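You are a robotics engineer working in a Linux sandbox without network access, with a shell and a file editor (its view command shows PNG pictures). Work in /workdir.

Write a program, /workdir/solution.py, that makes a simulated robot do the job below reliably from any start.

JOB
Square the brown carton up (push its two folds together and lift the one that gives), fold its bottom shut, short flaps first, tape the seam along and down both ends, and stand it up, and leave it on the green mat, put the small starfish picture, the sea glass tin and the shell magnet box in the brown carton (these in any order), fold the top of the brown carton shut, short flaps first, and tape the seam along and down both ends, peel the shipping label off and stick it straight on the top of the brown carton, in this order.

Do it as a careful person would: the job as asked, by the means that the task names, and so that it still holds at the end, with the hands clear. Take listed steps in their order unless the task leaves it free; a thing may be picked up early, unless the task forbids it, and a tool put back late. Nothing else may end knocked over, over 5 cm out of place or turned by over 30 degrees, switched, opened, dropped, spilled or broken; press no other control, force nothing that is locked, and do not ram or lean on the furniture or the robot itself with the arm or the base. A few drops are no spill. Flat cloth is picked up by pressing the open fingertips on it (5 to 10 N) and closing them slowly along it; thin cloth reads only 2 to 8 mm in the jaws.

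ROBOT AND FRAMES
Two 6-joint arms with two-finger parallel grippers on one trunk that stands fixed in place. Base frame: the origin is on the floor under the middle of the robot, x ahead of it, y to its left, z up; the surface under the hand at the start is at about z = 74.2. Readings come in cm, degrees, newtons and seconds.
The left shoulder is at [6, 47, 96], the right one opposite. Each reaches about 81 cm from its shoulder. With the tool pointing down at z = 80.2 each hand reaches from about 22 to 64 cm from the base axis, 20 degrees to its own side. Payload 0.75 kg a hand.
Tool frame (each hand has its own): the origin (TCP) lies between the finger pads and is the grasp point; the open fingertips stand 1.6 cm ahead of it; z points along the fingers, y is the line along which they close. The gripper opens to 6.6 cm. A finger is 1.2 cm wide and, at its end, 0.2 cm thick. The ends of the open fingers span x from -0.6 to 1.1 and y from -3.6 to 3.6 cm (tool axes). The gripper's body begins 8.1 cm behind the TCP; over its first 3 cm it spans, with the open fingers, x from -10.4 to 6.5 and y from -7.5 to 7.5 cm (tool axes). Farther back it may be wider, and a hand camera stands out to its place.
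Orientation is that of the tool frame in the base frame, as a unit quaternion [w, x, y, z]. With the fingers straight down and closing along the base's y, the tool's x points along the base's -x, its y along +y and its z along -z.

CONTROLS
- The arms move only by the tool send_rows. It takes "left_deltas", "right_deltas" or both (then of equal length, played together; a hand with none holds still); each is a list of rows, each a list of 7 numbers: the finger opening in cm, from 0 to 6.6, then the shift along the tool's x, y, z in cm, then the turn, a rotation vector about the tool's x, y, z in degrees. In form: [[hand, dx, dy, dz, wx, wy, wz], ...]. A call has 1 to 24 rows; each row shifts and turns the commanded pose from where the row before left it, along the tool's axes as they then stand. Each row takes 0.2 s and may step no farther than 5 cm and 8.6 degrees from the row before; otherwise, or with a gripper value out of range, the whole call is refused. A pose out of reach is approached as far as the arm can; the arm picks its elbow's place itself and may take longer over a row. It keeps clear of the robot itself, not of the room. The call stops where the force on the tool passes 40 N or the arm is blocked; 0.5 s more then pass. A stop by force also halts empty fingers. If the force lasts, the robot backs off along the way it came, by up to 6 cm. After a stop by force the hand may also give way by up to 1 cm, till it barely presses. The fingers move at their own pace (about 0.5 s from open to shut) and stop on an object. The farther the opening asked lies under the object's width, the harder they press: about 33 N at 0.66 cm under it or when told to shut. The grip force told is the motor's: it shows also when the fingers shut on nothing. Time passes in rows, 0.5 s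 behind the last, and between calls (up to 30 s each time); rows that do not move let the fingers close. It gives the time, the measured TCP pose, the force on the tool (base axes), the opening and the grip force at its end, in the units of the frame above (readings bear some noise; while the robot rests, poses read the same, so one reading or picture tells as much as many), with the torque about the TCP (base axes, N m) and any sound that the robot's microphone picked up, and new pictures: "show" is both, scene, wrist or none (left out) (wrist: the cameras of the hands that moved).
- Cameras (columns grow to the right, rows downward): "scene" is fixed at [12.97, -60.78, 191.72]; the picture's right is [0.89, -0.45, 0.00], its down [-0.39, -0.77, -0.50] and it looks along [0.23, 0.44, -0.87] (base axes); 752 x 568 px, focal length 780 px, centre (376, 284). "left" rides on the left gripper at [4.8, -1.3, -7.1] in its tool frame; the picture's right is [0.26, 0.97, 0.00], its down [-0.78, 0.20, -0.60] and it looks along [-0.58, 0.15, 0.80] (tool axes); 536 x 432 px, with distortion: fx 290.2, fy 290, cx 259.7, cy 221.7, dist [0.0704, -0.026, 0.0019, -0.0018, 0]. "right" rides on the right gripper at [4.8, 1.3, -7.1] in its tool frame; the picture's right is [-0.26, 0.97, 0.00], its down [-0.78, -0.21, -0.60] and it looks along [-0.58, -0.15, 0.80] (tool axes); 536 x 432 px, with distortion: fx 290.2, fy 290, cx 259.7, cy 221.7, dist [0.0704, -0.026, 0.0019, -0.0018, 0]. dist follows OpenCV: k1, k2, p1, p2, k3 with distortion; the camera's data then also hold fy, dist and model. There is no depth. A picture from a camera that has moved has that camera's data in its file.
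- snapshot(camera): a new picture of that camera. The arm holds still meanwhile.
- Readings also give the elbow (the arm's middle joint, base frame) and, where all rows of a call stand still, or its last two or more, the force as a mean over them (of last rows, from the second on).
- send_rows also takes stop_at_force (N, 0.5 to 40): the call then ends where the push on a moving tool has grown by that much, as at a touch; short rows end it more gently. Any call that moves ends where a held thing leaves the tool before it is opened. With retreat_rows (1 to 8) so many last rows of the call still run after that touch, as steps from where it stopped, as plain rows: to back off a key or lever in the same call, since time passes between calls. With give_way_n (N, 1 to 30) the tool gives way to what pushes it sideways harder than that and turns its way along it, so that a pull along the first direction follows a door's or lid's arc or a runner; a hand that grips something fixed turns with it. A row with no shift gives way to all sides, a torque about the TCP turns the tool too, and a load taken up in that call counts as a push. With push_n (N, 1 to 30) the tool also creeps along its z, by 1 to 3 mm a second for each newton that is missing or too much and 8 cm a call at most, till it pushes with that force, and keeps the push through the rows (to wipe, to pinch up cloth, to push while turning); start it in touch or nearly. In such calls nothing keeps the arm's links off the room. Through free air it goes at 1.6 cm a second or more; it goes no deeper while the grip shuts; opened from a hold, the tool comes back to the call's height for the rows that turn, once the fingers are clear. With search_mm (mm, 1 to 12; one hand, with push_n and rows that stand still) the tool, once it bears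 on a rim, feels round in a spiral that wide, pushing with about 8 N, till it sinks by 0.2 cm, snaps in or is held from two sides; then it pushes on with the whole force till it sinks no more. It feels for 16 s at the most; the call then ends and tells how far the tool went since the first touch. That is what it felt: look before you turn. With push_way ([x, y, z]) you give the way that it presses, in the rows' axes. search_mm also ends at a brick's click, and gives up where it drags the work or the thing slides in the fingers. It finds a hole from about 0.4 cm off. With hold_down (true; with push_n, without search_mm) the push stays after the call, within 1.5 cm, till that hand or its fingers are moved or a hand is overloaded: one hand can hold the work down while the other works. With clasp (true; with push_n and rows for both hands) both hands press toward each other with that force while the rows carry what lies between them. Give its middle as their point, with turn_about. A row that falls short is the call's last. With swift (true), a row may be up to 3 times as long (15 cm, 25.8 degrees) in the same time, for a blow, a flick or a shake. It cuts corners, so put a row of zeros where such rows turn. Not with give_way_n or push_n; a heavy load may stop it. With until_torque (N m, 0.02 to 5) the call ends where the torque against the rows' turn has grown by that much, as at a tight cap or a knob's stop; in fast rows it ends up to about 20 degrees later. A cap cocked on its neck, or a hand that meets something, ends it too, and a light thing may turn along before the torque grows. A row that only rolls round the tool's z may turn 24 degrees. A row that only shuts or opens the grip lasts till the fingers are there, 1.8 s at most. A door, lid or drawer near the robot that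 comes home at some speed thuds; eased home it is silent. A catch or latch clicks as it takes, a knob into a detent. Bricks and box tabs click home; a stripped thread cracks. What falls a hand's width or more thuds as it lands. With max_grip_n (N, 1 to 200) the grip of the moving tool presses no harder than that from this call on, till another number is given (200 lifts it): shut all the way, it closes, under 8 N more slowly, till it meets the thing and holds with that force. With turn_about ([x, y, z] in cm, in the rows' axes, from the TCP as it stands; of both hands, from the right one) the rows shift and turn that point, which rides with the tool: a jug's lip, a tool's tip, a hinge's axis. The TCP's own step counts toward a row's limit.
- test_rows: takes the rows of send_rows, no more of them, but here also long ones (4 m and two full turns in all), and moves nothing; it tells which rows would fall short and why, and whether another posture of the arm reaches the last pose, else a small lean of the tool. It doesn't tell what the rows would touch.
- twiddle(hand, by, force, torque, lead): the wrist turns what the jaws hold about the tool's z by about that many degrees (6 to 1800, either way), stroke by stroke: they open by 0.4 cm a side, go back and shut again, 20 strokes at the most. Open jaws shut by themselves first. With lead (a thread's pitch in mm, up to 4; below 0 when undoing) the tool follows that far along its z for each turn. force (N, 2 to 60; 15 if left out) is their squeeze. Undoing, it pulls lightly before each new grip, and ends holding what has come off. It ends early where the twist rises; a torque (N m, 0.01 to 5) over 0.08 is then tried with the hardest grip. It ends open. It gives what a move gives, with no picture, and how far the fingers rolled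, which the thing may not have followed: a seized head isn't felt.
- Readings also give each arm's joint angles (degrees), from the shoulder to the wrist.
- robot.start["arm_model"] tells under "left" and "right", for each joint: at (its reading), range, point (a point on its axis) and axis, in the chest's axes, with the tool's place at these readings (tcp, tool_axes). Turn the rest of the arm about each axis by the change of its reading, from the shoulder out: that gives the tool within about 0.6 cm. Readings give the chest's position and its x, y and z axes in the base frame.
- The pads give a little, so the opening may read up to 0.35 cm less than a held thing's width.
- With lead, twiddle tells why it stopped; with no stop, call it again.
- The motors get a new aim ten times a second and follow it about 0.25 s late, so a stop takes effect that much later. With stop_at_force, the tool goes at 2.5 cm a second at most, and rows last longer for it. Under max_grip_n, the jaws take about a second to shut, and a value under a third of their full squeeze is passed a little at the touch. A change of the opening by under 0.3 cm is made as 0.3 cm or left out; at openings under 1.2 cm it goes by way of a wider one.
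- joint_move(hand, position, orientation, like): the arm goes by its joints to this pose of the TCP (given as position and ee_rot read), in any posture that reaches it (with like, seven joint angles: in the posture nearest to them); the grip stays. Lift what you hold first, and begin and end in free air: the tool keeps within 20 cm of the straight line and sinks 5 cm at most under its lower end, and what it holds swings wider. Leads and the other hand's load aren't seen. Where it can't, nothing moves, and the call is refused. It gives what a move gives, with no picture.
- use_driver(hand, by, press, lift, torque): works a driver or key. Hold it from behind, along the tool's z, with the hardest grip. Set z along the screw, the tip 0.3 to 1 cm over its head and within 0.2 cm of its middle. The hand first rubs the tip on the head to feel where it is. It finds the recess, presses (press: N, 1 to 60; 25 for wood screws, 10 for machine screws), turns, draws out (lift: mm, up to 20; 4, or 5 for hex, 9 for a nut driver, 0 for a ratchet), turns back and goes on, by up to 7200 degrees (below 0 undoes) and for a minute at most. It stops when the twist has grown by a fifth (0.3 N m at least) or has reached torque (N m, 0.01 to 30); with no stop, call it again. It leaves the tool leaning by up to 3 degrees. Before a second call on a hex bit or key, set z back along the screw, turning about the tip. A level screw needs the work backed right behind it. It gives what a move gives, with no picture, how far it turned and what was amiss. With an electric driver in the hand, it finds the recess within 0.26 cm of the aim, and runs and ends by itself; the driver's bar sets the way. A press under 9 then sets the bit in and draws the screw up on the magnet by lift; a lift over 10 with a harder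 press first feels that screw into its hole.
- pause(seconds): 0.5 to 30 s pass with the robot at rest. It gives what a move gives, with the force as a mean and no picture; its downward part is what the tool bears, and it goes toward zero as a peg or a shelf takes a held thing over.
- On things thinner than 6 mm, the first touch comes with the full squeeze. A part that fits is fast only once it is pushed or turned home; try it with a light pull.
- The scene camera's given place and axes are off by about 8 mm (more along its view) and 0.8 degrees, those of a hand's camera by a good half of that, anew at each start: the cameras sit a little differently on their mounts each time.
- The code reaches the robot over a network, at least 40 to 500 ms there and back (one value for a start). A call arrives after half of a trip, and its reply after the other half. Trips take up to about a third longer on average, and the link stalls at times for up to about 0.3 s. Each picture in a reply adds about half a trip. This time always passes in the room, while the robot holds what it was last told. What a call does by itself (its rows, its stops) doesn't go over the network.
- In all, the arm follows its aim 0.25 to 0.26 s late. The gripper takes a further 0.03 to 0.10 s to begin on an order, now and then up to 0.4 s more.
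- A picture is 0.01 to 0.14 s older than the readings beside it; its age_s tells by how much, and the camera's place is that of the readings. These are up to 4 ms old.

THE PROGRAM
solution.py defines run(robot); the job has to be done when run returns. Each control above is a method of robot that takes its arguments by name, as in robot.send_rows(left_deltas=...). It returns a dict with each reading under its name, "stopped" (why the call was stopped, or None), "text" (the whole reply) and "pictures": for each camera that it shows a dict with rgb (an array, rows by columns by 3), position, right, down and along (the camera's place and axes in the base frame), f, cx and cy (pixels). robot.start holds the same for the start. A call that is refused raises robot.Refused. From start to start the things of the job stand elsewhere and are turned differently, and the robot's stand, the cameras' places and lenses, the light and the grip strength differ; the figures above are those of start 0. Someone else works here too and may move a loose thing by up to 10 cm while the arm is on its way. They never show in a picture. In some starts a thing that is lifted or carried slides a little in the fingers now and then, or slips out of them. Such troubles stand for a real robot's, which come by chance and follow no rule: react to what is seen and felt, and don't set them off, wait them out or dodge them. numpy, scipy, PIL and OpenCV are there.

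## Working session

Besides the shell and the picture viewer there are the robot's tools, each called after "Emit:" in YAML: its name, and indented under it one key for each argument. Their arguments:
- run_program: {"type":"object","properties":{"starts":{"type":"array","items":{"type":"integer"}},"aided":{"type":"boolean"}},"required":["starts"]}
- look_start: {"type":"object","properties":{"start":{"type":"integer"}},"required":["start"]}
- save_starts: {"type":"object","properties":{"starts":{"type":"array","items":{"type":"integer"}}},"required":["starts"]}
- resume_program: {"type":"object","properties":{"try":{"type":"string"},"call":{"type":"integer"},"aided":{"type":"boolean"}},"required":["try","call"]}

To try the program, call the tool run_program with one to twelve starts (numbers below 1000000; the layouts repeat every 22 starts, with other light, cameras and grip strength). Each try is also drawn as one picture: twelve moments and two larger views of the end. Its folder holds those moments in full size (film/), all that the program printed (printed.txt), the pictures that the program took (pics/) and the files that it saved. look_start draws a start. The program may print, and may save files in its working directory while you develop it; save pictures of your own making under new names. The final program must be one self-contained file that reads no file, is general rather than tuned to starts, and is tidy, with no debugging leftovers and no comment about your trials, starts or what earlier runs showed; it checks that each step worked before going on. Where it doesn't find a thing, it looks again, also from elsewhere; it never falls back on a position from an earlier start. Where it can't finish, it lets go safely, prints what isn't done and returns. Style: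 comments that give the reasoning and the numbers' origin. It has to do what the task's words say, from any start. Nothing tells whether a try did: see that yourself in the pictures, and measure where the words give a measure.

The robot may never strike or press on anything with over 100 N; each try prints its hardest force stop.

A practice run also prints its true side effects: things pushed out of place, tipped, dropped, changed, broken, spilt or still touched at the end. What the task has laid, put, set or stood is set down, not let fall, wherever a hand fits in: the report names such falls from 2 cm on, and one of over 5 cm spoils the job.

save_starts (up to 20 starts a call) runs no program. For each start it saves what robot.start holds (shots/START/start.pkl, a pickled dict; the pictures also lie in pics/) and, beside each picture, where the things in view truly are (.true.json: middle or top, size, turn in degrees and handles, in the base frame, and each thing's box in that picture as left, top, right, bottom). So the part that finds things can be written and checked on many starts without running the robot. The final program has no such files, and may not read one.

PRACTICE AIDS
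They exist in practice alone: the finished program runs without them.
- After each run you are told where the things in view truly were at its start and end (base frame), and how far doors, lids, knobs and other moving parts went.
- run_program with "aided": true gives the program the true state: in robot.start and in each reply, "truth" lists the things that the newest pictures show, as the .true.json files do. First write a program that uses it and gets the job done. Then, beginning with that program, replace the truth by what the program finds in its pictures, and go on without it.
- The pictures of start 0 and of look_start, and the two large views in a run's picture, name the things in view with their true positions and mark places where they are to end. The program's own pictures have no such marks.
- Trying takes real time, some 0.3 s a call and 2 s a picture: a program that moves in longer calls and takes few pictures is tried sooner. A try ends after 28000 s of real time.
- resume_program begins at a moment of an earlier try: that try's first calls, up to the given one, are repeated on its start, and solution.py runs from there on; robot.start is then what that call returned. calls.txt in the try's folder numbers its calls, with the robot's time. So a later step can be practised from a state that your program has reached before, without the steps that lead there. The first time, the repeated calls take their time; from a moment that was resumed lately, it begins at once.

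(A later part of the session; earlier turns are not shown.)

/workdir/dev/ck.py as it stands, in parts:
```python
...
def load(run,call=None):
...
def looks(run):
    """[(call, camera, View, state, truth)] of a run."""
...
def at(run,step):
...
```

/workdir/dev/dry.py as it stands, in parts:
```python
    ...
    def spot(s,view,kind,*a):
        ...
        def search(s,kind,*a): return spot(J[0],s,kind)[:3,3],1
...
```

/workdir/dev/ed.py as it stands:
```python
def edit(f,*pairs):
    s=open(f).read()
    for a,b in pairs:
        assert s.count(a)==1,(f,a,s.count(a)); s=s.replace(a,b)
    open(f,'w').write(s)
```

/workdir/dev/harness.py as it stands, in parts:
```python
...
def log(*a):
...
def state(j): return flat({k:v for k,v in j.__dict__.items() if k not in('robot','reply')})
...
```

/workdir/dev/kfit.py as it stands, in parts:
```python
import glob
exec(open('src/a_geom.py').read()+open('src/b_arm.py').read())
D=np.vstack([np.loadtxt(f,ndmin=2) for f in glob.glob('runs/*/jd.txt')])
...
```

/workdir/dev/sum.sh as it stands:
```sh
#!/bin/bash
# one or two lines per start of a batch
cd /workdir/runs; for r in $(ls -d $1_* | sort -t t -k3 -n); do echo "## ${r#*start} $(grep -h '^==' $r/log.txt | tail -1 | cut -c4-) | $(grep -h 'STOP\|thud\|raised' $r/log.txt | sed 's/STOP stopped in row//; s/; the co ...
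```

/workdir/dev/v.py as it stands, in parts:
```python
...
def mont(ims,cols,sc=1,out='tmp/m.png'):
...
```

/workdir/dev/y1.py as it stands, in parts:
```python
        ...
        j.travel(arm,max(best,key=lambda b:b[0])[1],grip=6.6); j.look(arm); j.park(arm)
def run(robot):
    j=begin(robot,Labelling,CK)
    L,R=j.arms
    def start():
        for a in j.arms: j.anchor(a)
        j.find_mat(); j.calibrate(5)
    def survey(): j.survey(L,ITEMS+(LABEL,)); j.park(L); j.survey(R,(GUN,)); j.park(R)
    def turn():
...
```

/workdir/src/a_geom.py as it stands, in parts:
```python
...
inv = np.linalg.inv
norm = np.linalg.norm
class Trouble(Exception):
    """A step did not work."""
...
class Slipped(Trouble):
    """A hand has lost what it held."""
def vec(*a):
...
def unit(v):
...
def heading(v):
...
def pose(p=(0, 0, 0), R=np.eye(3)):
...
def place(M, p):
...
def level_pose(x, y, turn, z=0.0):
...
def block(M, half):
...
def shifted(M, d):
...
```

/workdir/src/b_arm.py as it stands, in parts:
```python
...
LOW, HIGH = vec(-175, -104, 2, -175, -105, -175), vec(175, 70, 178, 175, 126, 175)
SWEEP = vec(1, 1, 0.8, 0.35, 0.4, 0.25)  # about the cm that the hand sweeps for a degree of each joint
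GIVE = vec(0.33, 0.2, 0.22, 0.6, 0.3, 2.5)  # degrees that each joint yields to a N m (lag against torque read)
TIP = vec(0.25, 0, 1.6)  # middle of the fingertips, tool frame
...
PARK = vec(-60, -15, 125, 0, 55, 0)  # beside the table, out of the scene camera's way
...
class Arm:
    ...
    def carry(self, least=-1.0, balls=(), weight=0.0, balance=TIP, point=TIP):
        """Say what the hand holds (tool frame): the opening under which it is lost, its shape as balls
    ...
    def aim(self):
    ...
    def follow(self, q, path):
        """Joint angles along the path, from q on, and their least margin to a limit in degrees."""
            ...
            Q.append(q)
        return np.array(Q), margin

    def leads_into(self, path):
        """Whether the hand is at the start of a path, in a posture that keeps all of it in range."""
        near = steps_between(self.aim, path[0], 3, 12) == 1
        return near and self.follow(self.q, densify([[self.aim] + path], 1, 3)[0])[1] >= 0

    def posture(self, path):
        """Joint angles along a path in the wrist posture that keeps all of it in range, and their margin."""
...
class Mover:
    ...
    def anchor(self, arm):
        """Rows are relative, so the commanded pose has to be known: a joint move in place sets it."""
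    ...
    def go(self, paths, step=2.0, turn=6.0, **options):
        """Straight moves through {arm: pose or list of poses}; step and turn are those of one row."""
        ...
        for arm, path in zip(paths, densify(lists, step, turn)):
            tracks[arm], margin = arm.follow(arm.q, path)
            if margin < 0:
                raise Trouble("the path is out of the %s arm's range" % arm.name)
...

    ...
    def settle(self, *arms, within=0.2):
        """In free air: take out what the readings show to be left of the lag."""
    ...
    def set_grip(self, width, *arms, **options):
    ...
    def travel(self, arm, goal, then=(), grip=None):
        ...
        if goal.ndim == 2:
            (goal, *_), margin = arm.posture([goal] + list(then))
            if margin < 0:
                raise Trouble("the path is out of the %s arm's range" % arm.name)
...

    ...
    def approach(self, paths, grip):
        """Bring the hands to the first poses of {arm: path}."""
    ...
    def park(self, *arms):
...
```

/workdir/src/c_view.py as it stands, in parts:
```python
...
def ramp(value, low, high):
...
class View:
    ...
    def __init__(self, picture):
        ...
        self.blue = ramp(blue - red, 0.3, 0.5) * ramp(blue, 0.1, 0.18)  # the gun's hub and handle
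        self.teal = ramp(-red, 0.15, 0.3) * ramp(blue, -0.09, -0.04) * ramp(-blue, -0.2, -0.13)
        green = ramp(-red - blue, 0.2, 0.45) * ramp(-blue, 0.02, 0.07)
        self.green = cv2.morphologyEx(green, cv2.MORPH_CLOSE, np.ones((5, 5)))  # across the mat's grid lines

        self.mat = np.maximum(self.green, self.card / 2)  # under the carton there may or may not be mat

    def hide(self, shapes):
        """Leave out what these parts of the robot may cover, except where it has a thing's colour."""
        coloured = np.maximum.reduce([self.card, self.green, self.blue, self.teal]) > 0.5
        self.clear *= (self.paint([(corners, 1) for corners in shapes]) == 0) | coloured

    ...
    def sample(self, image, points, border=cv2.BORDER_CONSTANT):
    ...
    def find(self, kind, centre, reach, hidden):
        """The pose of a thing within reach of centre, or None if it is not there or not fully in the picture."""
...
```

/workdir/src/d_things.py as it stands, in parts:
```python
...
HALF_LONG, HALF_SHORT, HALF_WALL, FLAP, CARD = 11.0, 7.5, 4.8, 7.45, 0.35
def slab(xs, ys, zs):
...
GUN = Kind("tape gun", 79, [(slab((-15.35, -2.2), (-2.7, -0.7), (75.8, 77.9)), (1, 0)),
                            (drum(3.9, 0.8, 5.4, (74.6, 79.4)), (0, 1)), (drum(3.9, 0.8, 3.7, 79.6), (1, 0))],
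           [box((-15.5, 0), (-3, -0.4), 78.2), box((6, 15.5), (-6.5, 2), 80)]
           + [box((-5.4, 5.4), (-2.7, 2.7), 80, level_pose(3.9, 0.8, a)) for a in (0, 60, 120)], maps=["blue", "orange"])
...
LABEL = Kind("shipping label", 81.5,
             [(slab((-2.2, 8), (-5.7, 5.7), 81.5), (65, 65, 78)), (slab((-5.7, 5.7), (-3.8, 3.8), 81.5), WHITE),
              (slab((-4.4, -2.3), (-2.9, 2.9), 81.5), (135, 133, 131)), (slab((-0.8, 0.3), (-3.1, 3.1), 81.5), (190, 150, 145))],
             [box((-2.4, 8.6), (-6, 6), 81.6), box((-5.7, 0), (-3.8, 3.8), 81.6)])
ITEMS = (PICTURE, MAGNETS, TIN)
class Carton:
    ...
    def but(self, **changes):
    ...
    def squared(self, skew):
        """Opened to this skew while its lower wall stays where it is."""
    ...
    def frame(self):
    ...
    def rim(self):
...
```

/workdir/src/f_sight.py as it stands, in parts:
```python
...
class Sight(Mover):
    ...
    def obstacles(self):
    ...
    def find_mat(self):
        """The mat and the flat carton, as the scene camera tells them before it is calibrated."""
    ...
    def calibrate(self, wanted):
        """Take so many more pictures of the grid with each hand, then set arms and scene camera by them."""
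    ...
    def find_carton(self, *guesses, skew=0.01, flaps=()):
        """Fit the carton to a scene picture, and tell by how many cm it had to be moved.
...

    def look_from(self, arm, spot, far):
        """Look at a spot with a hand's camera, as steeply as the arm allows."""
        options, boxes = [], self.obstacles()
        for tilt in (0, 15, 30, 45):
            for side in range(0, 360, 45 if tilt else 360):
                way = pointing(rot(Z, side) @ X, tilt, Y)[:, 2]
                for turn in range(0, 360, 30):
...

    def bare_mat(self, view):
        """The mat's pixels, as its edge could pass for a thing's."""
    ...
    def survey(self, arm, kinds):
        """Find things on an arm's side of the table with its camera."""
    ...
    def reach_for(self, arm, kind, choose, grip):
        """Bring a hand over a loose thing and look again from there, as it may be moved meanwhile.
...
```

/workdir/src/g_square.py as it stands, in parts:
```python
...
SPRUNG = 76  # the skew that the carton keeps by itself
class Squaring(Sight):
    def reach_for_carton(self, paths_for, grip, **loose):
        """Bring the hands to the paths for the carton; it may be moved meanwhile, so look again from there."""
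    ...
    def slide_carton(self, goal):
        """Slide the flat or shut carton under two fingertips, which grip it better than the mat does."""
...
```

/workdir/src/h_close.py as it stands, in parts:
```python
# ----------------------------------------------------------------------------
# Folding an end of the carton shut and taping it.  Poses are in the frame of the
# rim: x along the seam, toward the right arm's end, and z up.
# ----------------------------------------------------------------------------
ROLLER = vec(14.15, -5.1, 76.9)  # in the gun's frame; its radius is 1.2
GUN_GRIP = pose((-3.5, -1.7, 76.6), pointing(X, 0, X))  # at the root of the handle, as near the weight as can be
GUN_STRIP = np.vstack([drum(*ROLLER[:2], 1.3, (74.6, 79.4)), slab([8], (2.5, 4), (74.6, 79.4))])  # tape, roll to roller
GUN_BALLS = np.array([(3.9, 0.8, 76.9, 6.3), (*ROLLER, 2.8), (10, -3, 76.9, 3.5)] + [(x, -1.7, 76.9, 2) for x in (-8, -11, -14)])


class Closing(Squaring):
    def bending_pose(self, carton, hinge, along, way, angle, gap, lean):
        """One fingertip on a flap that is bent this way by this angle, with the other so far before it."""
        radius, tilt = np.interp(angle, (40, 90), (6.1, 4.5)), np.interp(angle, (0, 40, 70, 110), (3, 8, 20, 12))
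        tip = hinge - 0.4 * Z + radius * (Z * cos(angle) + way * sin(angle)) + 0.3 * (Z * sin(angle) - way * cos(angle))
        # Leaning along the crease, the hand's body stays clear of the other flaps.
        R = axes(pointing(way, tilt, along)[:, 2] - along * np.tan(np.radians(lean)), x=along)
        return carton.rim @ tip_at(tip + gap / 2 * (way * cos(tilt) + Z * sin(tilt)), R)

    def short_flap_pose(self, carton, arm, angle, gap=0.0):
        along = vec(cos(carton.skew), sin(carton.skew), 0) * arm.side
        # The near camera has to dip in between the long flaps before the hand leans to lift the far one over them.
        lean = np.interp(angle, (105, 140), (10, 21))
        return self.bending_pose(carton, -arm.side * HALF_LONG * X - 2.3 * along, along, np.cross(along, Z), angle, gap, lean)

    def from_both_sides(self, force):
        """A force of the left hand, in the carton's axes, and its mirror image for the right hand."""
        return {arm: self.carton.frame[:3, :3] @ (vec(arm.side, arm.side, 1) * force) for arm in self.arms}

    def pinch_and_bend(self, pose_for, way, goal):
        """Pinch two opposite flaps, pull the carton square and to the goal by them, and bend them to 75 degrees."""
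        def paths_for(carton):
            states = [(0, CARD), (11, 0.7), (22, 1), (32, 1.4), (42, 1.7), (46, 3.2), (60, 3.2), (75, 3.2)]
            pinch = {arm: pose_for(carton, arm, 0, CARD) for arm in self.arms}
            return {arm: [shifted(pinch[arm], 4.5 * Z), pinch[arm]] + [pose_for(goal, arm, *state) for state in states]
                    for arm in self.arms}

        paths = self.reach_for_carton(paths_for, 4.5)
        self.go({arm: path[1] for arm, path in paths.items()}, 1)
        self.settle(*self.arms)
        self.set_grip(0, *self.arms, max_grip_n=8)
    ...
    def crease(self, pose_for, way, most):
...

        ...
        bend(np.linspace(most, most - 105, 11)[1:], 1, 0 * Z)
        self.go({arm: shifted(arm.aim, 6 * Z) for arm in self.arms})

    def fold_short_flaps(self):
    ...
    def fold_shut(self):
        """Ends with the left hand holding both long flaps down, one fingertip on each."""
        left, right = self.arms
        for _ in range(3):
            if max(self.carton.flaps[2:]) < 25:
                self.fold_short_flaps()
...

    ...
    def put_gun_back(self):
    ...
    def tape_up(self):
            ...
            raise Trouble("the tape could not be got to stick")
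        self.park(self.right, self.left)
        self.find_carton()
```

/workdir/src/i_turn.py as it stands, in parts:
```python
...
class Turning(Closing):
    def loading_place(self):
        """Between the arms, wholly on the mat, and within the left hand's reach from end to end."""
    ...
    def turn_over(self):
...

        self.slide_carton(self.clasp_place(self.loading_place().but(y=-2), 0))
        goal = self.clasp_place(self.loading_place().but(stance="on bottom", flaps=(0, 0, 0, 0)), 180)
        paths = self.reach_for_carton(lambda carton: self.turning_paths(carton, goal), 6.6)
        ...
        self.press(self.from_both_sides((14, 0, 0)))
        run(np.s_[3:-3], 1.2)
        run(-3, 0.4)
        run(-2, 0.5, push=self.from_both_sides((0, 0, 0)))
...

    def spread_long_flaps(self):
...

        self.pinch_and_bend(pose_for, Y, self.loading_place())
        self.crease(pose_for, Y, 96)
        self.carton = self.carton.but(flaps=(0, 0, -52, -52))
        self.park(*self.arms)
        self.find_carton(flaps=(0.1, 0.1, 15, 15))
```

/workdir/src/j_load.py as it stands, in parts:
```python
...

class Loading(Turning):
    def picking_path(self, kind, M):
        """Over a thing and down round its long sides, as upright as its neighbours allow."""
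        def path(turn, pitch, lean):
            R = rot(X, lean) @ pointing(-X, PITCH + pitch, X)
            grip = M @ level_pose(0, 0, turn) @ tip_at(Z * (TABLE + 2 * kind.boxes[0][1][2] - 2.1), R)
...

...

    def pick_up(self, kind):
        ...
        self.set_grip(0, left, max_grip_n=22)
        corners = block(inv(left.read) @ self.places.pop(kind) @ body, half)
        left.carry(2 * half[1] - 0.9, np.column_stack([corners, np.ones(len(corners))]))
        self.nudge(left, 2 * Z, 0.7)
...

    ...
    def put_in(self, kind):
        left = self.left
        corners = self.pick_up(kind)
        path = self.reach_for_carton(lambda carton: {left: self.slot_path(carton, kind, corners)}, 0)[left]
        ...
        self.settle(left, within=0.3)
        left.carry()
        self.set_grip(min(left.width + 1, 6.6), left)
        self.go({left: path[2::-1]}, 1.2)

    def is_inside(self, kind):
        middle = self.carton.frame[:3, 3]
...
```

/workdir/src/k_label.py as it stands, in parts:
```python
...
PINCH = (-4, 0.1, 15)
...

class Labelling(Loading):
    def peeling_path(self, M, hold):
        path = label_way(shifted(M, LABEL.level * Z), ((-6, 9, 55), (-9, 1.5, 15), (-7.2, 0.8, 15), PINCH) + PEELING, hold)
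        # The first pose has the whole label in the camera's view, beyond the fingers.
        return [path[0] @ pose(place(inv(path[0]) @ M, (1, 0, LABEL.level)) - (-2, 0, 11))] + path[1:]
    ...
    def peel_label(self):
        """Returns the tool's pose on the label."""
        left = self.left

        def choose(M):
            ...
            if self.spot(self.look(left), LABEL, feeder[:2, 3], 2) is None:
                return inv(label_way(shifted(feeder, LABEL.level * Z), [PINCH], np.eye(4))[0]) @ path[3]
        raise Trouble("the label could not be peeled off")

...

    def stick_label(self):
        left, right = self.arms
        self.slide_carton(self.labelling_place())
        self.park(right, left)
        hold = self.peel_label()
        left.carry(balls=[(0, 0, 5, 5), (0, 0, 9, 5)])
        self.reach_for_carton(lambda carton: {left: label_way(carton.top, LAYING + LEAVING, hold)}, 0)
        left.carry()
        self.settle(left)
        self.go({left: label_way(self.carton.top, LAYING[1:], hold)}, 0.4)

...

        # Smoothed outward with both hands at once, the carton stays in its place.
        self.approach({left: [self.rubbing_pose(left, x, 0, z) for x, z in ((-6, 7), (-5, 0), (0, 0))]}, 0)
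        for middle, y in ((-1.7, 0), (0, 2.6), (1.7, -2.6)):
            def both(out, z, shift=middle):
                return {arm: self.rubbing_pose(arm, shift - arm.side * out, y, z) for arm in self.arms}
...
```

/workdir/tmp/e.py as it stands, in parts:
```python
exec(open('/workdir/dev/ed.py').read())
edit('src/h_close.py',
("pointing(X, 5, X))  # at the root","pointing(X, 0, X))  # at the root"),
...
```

```bash
cd /workdir && python3 - <<'E'
exec(open('dev/ed.py').read())
edit('src/b_arm.py',
("SWEEP = vec(","SLACK = -2.5  # a path may pass a limit by so many degrees; the hand then stays up to 2 cm off it\nSWEEP = vec("),
("[[self.aim] + path], 1, 3)[0])[1] >= 0","[[self.aim] + path], 1, 3)[0])[1] >= SLACK"),
("""            tracks[arm], margin = arm.follow(arm.q, path)
            if margin < 0:""","""            tracks[arm], margin = arm.follow(arm.q, path)
            if margin < SLACK:"""),
("""            (goal, *_), margin = arm.posture([goal] + list(then))
            if margin < 0:""","""            (goal, *_), margin = arm.posture([goal] + list(then))
            if margin < SLACK:"""),
("        return np.array(Q), margin\n","        return np.clip(Q, LOW + self.zero + 1, HIGH + self.zero - 1), margin\n"))
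edit('src/h_close.py',("        self.go({arm: shifted(arm.aim, 6 * Z) for arm in self.arms})\n","        self.go({arm: shifted(arm.aim, out) for arm, out in self.from_both_sides(4.5 * Z - 1.5 * way).items()})\n"))
E
dev/sum.sh 075; ls runs | tail -20; cat > tmp/i1.py <<'E'
exec(open('/workdir/dev/ck.py').read())
for run in sorted(glob.glob('runs/07[45]_*')):
    run=run[5:]; L=open(f'runs/{run}/log.txt').read()
    import re
    m=re.search(r'== fold2 call (\d+)',L)
    if not m: continue
    c=int(m.group(1)); lk=[l for l in looks(run) if l[0]<=c and l[1]=='left'][-1]
    print(run,c,lk[0],lk[2]().file,[(k,t['centre']) for k,t in lk[4].items() if k in('sea glass tin','shell magnet box','small starfish picture')])
E
python3 tmp/i1.py
```

```text
## 0 load call 431 t 884 | 
put_in go <run_path>.Trouble: the path is out of the left arm's range
## 1 tape call 236 t 533 | 
go play <run_path>.Shortfall: a pose was out of reach
## 3 tape call 273 t 604 | 
tape_up tape_seam <run_path>.Trouble: the tape does not stick
## 4 load call 418 t 921 | 
put_in go <run_path>.Trouble: the path is out of the left arm's range
## 5 end call 697 t 1394 | 
## 6 tape call 240 t 514 | 
tape_up tape_seam <run_path>.Trouble: the tape does not stick
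## 7 tape call 231 t 532 | 
tape_seam go <run_path>.Trouble: the path is out of the right arm's range
## 8 fold2 call 547 t 1123 | 
g travel <run_path>.Trouble: the path is out of the left arm's range
## 9 fold call 232 t 583 | 280  2 (right: the force on the tool passed its limit at 40 ;
settle play <run_path>.Trouble: the arm was stopped: stopped in row 2 (right hand): the force on the tool passed its limit at 40 N (the readings are from after the stop); the commanded pose is now the measured on
## 10 load call 445 t 939 | 
put_in go <run_path>.Trouble: the path is out of the left arm's range
## 11 tape call 250 t 511 | 
go play <run_path>.Shortfall: a pose was out of reach
## 12 fold call 211 t 456 | 
reach_for_carton go <run_path>.Trouble: the path is out of the right arm's range
072_start15
073_start15
074_start0
074_start1
074_start10
074_start2
074_start3
074_start7
075_start0
075_start1
075_start10
075_start11
075_start12
075_start3
075_start4
075_start5
075_start6
075_start7
075_start8
075_start9
074_start2 523 501 /workdir/runs/074_start2/pics/545_left.png [('small starfish picture', [38.3, -5.4, 76.5]), ('sea glass tin', [62.3, 43.6, 75.8]), ('shell magnet box', [37.1, 8.1, 76.5])]
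075_start5 486 484 /workdir/runs/075_start5/pics/527_left.png [('small starfish picture', [38.7, -5.5, 76.5]), ('sea glass tin', [38.2, 1.6, 76.4]), ('shell magnet box', [37.8, 8.5, 76.5])]
075_start8 547 545 /workdir/runs/075_start8/pics/585_left.png [('small starfish picture', [38.3, -4.7, 76.5]), ('sea glass tin', [38.0, 2.2, 76.4]), ('shell magnet box', [37.5, 9.0, 76.5])]
```

```bash
cd /workdir && cat > tmp/i1.py <<'E'
exec(open('/workdir/dev/ck.py').read())
ims=[]
for run,c in (('074_start2',523),('075_start5',486),('075_start8',547)):
    lk=[l for l in looks(run) if l[0]<=c and l[1]=='left'][-1]; v=lk[2](); j=at(run,'fold2'); j.robot=None
    im=v.rgb.copy()
    for kind in ITEMS:
        M=Sight.spot.__closure__ and v.find(kind,j.carton.frame[:3,3],10,j.bare_mat(v))
        print(run,kind.name,'%.2f'%v.score,None if M is None else (M[:2,3],round(heading(M[:,0]))))
    ims.append(im)
mont(ims,3)
E
python3 tmp/i1.py
```

```text
074_start2 starfish picture 0.00 None
074_start2 shell magnet box 0.00 None
074_start2 sea glass tin -0.00 None
075_start5 starfish picture 0.44 None
075_start5 shell magnet box 0.39 None
075_start5 sea glass tin 0.74 (array([38.3,  1.7]), 2)
075_start8 starfish picture 0.44 None
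075_start8 shell magnet box 0.38 None
075_start8 sea glass tin 0.38 None
```

View /workdir/tmp/m.png

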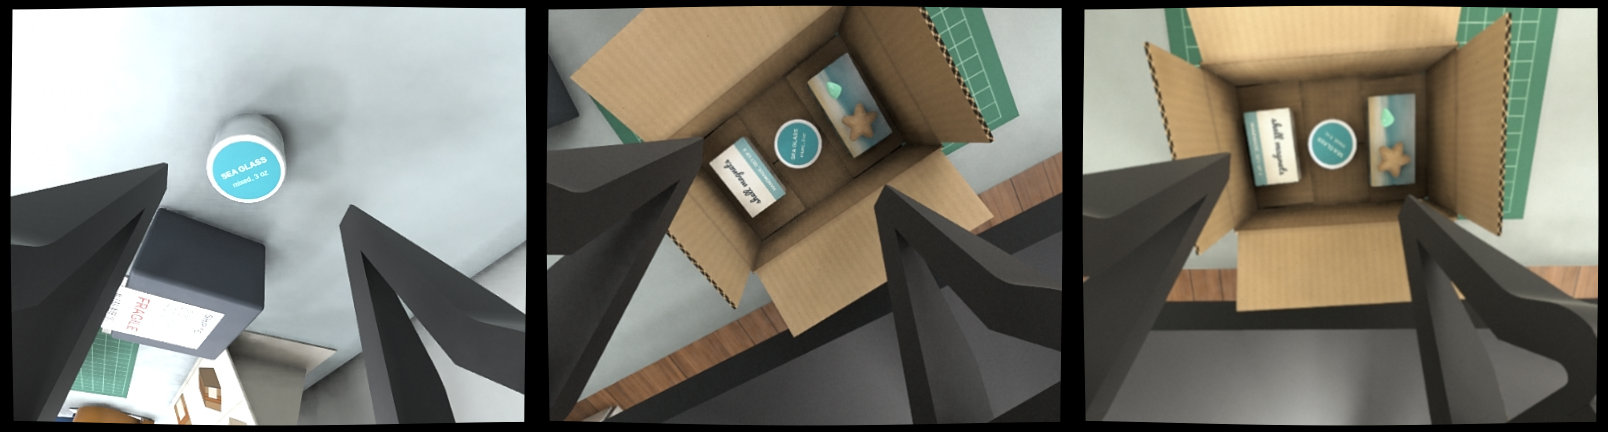

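```bash
cd /workdir && cat > tmp/i1.py <<'E'
exec(open('/workdir/dev/ck.py').read())
ims=[]
for run,c in (('075_start5',486),('075_start8',547)):
    lk=[l for l in looks(run) if l[0]<=c and l[1]=='left'][-1]; v=lk[2](); j=at(run,'fold2'); j.robot=None
    spots=place(level_pose(j.carton.x,j.carton.y,j.carton.turn),slab(np.arange(-10.5,10.6,0.1),np.arange(-6.5,6.6,0.1),77.5)).reshape(211,131,3)
    rb=v.sample(v.redness-v.blueness,spots); cl=v.sample(v.clear,spots)
    for th in (0.3,0.4,0.5): print(run,th,[(round(((rb<th)*cl)[s].sum()/100)) for s in (np.s_[:72],np.s_[72:140],np.s_[140:])],cl.mean())
    ims+=[v.sample(v.rgb,spots),np.dstack([np.uint8(np.clip(rb*200,0,255))]*3)]
mont(ims,4,2)
E
python3 tmp/i1.py
```

```text
075_start5 0.3 [47, 25, 42] 0.9932937
075_start5 0.4 [50, 28, 52] 0.9932937
075_start5 0.5 [87, 85, 84] 0.9932937
075_start8 0.3 [47, 26, 38] 0.9983694
075_start8 0.4 [49, 27, 48] 0.9983694
075_start8 0.5 [55, 31, 63] 0.9983694
```

View /workdir/tmp/m.png

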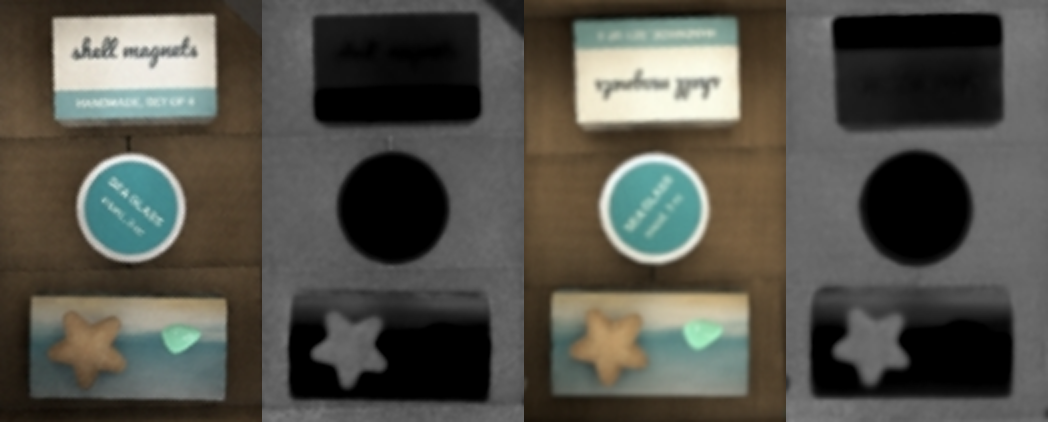

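```bash
cd /workdir && dev/sum.sh 074; ls runs/074_start0; for r in runs/074_*; do echo $r; grep -n -A1 'STOP' $r/log.txt | cut -c1-170 | head -8; done
```

```text
## 0 tape call 259 t 535 | 258  20 (right: LEFT;   find_gun_in_hand raised the tape gun has slipped out;
h find_gun_in_hand <run_path>.Trouble: the tape gun has slipped out
## 1 square call 72 t 172 | 
go play <run_path>.Shortfall: a pose was out of reach
## 2 end call 738 t 1525 | 
## 3 stand call 141 t 313 | 134  thud;
g travel <run_path>.Trouble: the path is out of the left arm's range
## 7 survey call 64 t 139 | 
survey survey <run_path>.Trouble: the shipping label was not found
## 10 load call 419 t 894 | 433  thud;433  5 (left: LEFT;468  4 (left: LEFT;
put_in go <run_path>.Trouble: the path is out of the left arm's range
calls.txt
ck_0.pkl
ck_124.pkl
ck_147.pkl
ck_192.pkl
ck_242.pkl
ck_259.pkl
ck_69.pkl
ck_80.pkl
film
film.png
log.txt
looks.pkl
pics
printed.txt
solution.py
runs/074_start0
121:258 STOP stopped in row 20 (right hand): the held thing left the tool; the commanded pose is now the measured one
122-258  r[ 64.7 -41.6  85.8] e[0.  0.3 0.4] F[-1  0  0] g0
runs/074_start1
runs/074_start10
309:433 STOP stopped in row 5 (left hand): the held thing left the tool; the commanded pose is now the measured one
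310-439  l[41.8  1.8 95.5] e[ 0.   0.2 -0.5] F[ 4 -4  1] g1
--
323:468 STOP stopped in row 4 (left hand): the held thing left the tool; the commanded pose is now the measured one
324-468  l[51.5 19.3 82.6] e[-0.1  0.1 -0.5] F[-1  0  0] g0.63
runs/074_start2
runs/074_start3
runs/074_start7
```

```bash
cd /workdir && cat > tmp/i2.py <<'E'
exec(open('/workdir/dev/ck.py').read())
import re
ims=[]
for run in ('074_start2','074_start10','075_start0','075_start4','075_start5','075_start8','075_start10'):
  L=open(f'runs/{run}/log.txt').read(); LK=looks(run)
  for step in ('turn','look2'):
    m=re.search(r'== %s call (\d+)'%step,L)
    if not m: continue
    c=int(m.group(1)); lk=[l for l in LK if l[0]<=c and l[1]=='scene'][-1]; v=lk[2](); j=at(run,step)
    spots=place(j.carton.top,slab(np.arange(-12,12.05,0.1),np.arange(-8,8.05,0.1),0.2)).reshape(241,161,3)
    rb=v.sample(v.redness-v.blueness,spots)
    print(run,step,np.round(np.median(rb[20:-20],0)[10::10],2),np.round(np.median(rb[:,70:90],1)[10::20],2))
    ims+=[v.sample(v.rgb,spots)]
mont(ims,9,1)
E
python3 tmp/i2.py
```

```text
074_start2 turn [ 0.5  0.5  0.5  0.5  0.5  1.1  1.1  1.1  1.1  1.   0.5  0.5  0.5  0.5  0.5 -0.2] [1.  1.1 1.1 1.1 1.1 1.1 1.1 1.1 1.1 1.1 1.1 1. ]Traceback (most recent call last):
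  File "/workdir/tmp/i2.py", line 10, in <module>
    spots=place(j.carton.top,slab(np.arange(-12,12.05,0.1),np.arange(-8,8.05,0.1),0.2)).reshape(241,161,3)
                ^^^^^^^^
AttributeError: 'NoneType' object has no attribute 'carton'
```

View /workdir/tmp/m.png

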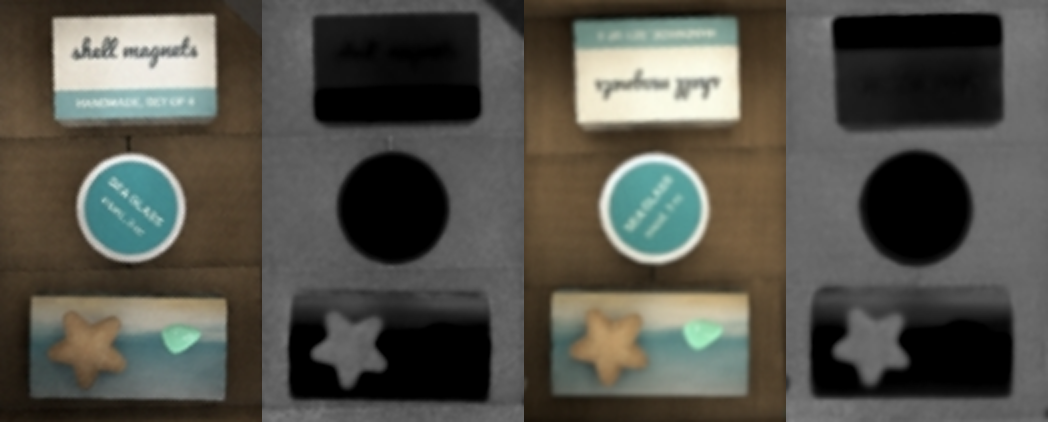

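```bash
cd /workdir && cat > tmp/i2.py <<'E'
exec(open('/workdir/dev/ck.py').read())
import re
ims=[]; ends=[]
for run in ('074_start2','074_start10','075_start0','075_start4','075_start5','075_start8','075_start10'):
  L=open(f'runs/{run}/log.txt').read(); LK=looks(run)
  for step in ('turn','look2'):
    m=re.search(r'== %s call (\d+)'%step,L)
    if not m: continue
    c=int(m.group(1)); k=max(i for i,l in enumerate(LK) if l[0]<=c and l[1]=='scene'); lk=LK[k]; v=lk[2](); j=load(run,c)
    spots=place(j.carton.top,slab(np.arange(-12,12.05,0.1),np.arange(-8,8.05,0.1),0.2)).reshape(241,161,3)
    im=v.sample(v.rgb,spots); rb=v.sample(v.redness-v.blueness,spots)
    print(run,step,'%.2f %.2f'%(np.median(rb[:,70:90]),np.median(rb[:,20:40])),[l[1] for l in LK[k+1:k+3]])
    E=[]
    for l,s in zip(LK[k+1:k+3],(-1,1)):
        w=l[2]() if l[1]!='scene' else v
        sp=place(j.carton.rim,slab([s*11.35],np.arange(-8,8.05,0.1),np.arange(1,-10.05,-0.1))).reshape(161,-1,3).transpose(1,0,2).copy()
        E.append(w.sample(w.rgb,sp))
    ims+=[np.vstack([E[0][::-1],im,E[1]])]
mont(ims,9,1)
E
python3 tmp/i2.py
```

```text
074_start2 turn 1.12 0.46 ['scene', 'scene']
074_start2 look2 1.10 0.47 ['scene', 'scene']
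074_start10 turn 0.66 0.45 ['scene', 'scene']
075_start0 turn 1.09 0.53 ['scene', 'scene']
075_start4 turn 1.15 0.62 ['scene', 'scene']
075_start5 turn 0.67 0.55 ['scene', 'scene']
075_start5 look2 0.67 0.57 ['scene', 'scene']
075_start8 turn 1.18 0.56 ['scene', 'scene']
075_start10 turn 0.66 0.45 ['scene', 'scene']
```

View /workdir/tmp/m.png

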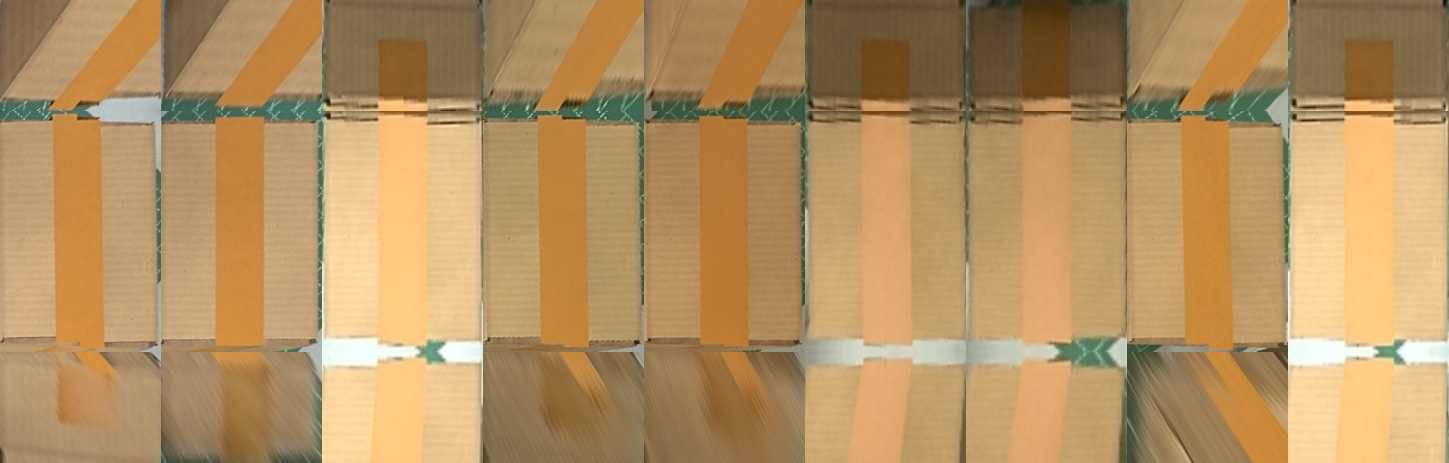

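```bash
cd /workdir && python3 - <<'E'
exec(open('dev/ed.py').read())
edit('src/c_view.py',("        self.teal = ramp(-red, 0.15, 0.3) * ramp(blue, -0.09, -0.04) * ramp(-blue, -0.2, -0.13)\n",""),
 ("  # across the mat's grid lines\n\n","  # across the mat's grid lines\n"),
 ("[self.card, self.green, self.blue, self.teal]","[self.card, self.green, self.blue]"))
edit('src/f_sight.py',
('''    def look_from(self, arm, spot, far):
        """Look at a spot with a hand's camera, as steeply as the arm allows."""
        options, boxes = [], self.obstacles()
        for tilt in (0, 15, 30, 45):
            for side in range(0, 360, 45 if tilt else 360):
''','''    def look_from(self, arm, spot, far, tilts=(0, 15, 30, 45), sides=range(0, 360, 45)):
        """Look at a spot with a hand's camera, at the first of the tilts that the arm allows.  None if there is none."""
        options, boxes = [], self.obstacles()
        for tilt in tilts:
            for side in sides if tilt else [0]:
'''))
edit('src/h_close.py',
('''        self.park(self.right, self.left)
        self.find_carton()
''','''
    def end_is_bare(self, arm):
        """Look at the end wall on an arm's side: tape is redder than the card beside it by 0.5 in log colour."""
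        wall = shifted(self.carton.rim, -arm.side * (HALF_LONG + CARD) * self.carton.rim[:3, 0])
        inward = self.carton.turn + (0 if arm is self.left else 180)
        view = self.look_from(arm, place(wall, -2 * Z), 24, (50, 40, 60), inward + vec(0, -20, 20, -40, 40))
        self.park(arm)
        if view is None:
            return False
        middle, beside = (view.sample(view.redness - view.blueness, place(wall, slab([0], ys, (-1.5, -2, -2.5, -3)))[None])
                          for ys in ((-1, -0.5, 0, 0.5, 1), (-6, -5, -4.5, 4.5, 5, 6)))
        return np.median(middle) < np.median(beside) + 0.15

    def close_end(self):
        self.fold_shut()
        self.tape_up()
        self.park(self.right, self.left)
        self.find_carton()
        if any(self.end_is_bare(arm) for arm in self.arms):
            raise Trouble("the tape does not reach down both ends")
'''))
edit('src/i_turn.py',
('''        self.slide_carton(self.clasp_place(self.loading_place().but(y=-2), 0))
''','''        if self.carton.stance == "on bottom":
            return
        self.slide_carton(self.clasp_place(self.loading_place().but(y=-2), 0))
'''),
('''        run(np.s_[3:-3], 1.2)
''','''        for part in (np.s_[3:6], np.s_[6:13], np.s_[13:-3]):
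            run(part, 1.2)
            if norm(place(self.left.read, TIP) - place(self.right.read, TIP)) < 2 * HALF_LONG - 2:
                raise Slipped("the carton slipped from between the hands")
'''),
('''        self.pinch_and_bend(pose_for, Y, self.loading_place())
''','''        if max(self.carton.flaps[2:]) < -30:
            return
        self.pinch_and_bend(pose_for, Y, self.loading_place())
'''),
('''        self.find_carton(flaps=(0.1, 0.1, 15, 15))
''','''        self.find_carton(flaps=(0.1, 0.1, 15, 15))
        if max(self.carton.flaps[2:]) > -30:
            raise Trouble("the long flaps do not stay spread")
'''))
s=open('src/j_load.py').read()
s=s[:s.index('    def is_inside')]+'''    def put_item_back(self):
        (kind, home, path), left = self.item, self.left
        self.approach({left: path}, 0)
        self.go({left: path[1:]}, 0.7)
        self.let_item_go()
        self.places[kind] = home
        self.go({left: path[1::-1]}, 1.5)

    def floor_covered(self):
        """The area in cm2 that things cover of the carton's floor: they are paler and less brown than it."""
        view = self.look_from(self.left, self.carton.frame[:3, 3], 33)
        if view is None:
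            raise Trouble("there is no looking into the carton")
        spots = place(self.carton.frame, slab(np.arange(-10.5, 10.6, 0.25), np.arange(-6.5, 6.6, 0.25), -1.7))[None]
        brown, shade, clear = (view.sample(image, spots) for image in (view.redness - view.blueness, view.shade, view.clear))
        floor = brown > np.percentile(brown, 75) - 0.2
        return (~floor * (shade > np.percentile(shade[floor], 25)) * clear).sum() / 16

    def load(self):
        left = self.left
        for kind in ITEMS:
            for _ in range(6):
                if kind not in self.places:
                    break
                try:
                    self.put_in(kind)
                except Slipped:
                    self.let_item_go(5.5)
                    self.go({left: left.aim @ pose(-5 * Z)})
                fallen, covered = pose((*left.read[:2, 3], 0)), self.floor_covered()
                if covered > self.covered + 10:  # the tin, which is the smallest, covers 25
                    self.covered = covered
                else:
                    self.places[kind] = fallen
                    self.survey(left, [kind])
            else:
                raise Trouble("the %s could not be put in" % kind.name)
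        self.park(left)


'''
open('src/j_load.py','w').write(s)
edit('src/j_load.py',
('''class Loading(Turning):
''','''class Loading(Turning):
    item = None  # what the left hand holds: its kind, where it lay and the way down to there
    covered = 0  # see floor_covered()

'''),
('''        corners = block(inv(left.read) @ self.places.pop(kind) @ body, half)
''','''        corners = block(inv(left.read) @ self.places[kind] @ body, half)
        self.item = kind, self.places.pop(kind), path
'''),
('''        left.carry()
        self.set_grip(min(left.width + 1, 6.6), left)
        self.go({left: path[2::-1]}, 1.2)
''','''        self.let_item_go()
        self.go({left: path[2::-1]}, 1.2)

    def let_item_go(self, least=0.0):
        self.item = None
        self.left.carry()
        self.set_grip(np.clip(self.left.width + 1, least, 6.6), self.left)
'''))
edit('src/k_label.py',
('''class Labelling(Loading):
''','''class Labelling(Loading):
    hold = None  # the left tool's pose on the label while it has it

'''),
('''        """Returns the tool's pose on the label."""
        left = self.left
''','''        left = self.left
'''),
('''        for _ in range(3):
            path = self.reach_for(left, LABEL''','''        self.slide_carton(self.labelling_place())
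        self.park(self.right, left)
        for _ in range(3):
            path = self.reach_for(left, LABEL'''),
('''                return inv(label_way(shifted(feeder, LABEL.level * Z), [PINCH], np.eye(4))[0]) @ path[3]
''','''                self.hold = inv(label_way(shifted(feeder, LABEL.level * Z), [PINCH], np.eye(4))[0]) @ path[3]
                return left.carry(balls=[(0, 0, 5, 5), (0, 0, 9, 5)])
'''),
('''    def stick_label(self):
        left, right = self.arms
        self.slide_carton(self.labelling_place())
        self.park(right, left)
        hold = self.peel_label()
        left.carry(balls=[(0, 0, 5, 5), (0, 0, 9, 5)])
        self.reach_for_carton(lambda carton: {left: label_way(carton.top, LAYING + LEAVING, hold)}, 0)
        left.carry()
        self.settle(left)
''','''    def lay_label(self):
        (left, right), hold = self.arms, self.hold
        if hold is None:
            return
        self.reach_for_carton(lambda carton: {left: label_way(carton.top, LAYING + LEAVING, hold)}, 0)
        self.hold = None
        left.carry()
        self.settle(left)
'''),
('''
        # Smoothed outward with both hands at once, the carton stays in its place.
        self.approach({left: [self.rubbing_pose(left, x, 0, z) for x, z in ((-6, 7), (-5, 0), (0, 0))]}, 0)
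''','''
    def smooth_label(self):
        """Outward with both hands at once, so that the carton stays in its place."""
        left, right = self.arms
        self.approach({arm: [self.rubbing_pose(arm, -arm.side * x, 0, z) for x, z in ((5, 6), (5, 0), (0, 0))]
                       for arm in (right, left)}, 0)
'''))
open('src/l_job.py','w').write('''# ----------------------------------------------------------------------------
# The job.
# ----------------------------------------------------------------------------
class Job(Labelling):
    def get_ready(self):
        for arm in self.arms:
            self.anchor(arm)
        self.find_mat()
        self.calibrate(5)

    def find_things(self):
        for arm, kinds in ((self.left, ITEMS + (LABEL,)), (self.right, (GUN,))):
            self.survey(arm, kinds)
            self.park(arm)

    def steps(self):
        return [("find the mat and the carton", self.get_ready),
                ("find the tape gun, the label and the three things", self.find_things),
                ("square the carton up", self.square_up),
                ("stand it with its bottom up", self.stand_on_top_flaps),
                ("calibrate on the part of the mat that it has freed", lambda: self.calibrate(4)),
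                ("fold and tape its bottom", self.close_end),
                ("stand it up on the mat", self.turn_over),
                ("spread its long flaps", self.spread_long_flaps),
                ("put the three things in", self.load),
                ("fold and tape its top", self.close_end),
                ("peel the label off", self.peel_label),
                ("stick the label on", self.lay_label),
                ("smooth the label down", self.smooth_label)]

    def draw_back(self, arm):
        """Out of touch: back along the fingers, or with the gun up and away from the carton, as far as the range allows."""
        away = unit((arm.aim[:3, 3] - self.carton.frame[:3, 3]) * (1, 1, 0)) if self.carton else 0 * Z
        ways = [Z + away / 2, Z] if arm.weight else [-arm.aim[:3, 2], Z - arm.aim[:3, 2], Z]
        for far in (7, 4):
            for way in ways:
                path = [arm.aim, shifted(arm.aim, far * unit(way))]
                if arm.leads_into(path):
                    return self.go({arm: path[1]}, 1)

    def back_off(self):
        """After a mishap: end all pushes, put down what is held and take the hands out of the way."""
        for arm in self.arms:
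            arm.push = 0 * Z
            self.anchor(arm)
        for arm in self.arms:
            if not len(arm.load):
                arm.carry()
                self.set_grip(max(arm.grip, 2), arm)
            if np.abs(arm.q - PARK).max() > 5:
                self.draw_back(arm)
        if self.right.weight:
            self.put_gun_back()
        if self.item:
            self.put_item_back()
        self.park(self.right, self.left)

    def take_stock(self):
        """Find the carton again, with its flaps wherever the step that was broken off has left them."""
        if self.carton is None:
            return
        if self.carton.stance == "lying":
            self.find_carton(self.carton, self.carton.squared(4), self.carton.squared(SPRUNG), skew=20)
            return
        *_, near, far = flaps = self.carton.flaps
        options = [flaps, (85, 85, 45, 45)] if max(flaps[:2]) > 30 else [flaps, (60, 60, near, far)]
        self.find_carton(*(self.carton.but(flaps=flaps) for flaps in options), skew=5, flaps=(5, 5, 20, 20))

    def attempt(self, name, step):
        """Do a step, with two more tries from a clean state.  False if it stays undone."""
        for tries in range(4):
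            try:
                if tries:
                    self.back_off()
                    if tries == 3:
                        break
                    self.take_stock()
                step()
                return True
            except (Trouble, self.robot.Refused) as trouble:
                print("Trouble on the way to %s: %s." % (name, trouble))
        return False


''')
open('src/z_run.py','w').write('''def run(robot):
    job = Job(robot)
    steps = job.steps()
    while steps and job.attempt(*steps[0]):
        del steps[0]
    print("Not done: %s." % "; ".join(name for name, _ in steps) if steps else "The parcel is packed, taped and labelled.")
''')
E
grep -n teal src/*.py; cat dev/lg.sh
```

```text
#!/bin/bash
# compact log: lg.sh run [from-step] ; Q=1 drops move lines
D=$(ls -d /workdir/runs/$1* | head -1)
sed "s/'//g; s/: /:/g; s/, /,/g; s/  */ /g; s/\[ /[/g; s/ \]/]/g; s/-0\. /0 /g; s/-0\.\]/0]/g; s/\([0-9]\)\. /\1 /g; s/\([0-9]\)\.\]/\1]/g; s/\[0 0 0 0\] //" $D/log.txt | awk -v s="$2" -v e="$3" 's==""{p=1} $1=="=="&&$2==s{p=1} p; e!=""&&$1=="=="&&$2==e{exit}' | { if [ -n "$Q" ]; then grep -v '^[0-9]* [lr]\['; else cat; fi; } | cut -c1-${W:-170}
```

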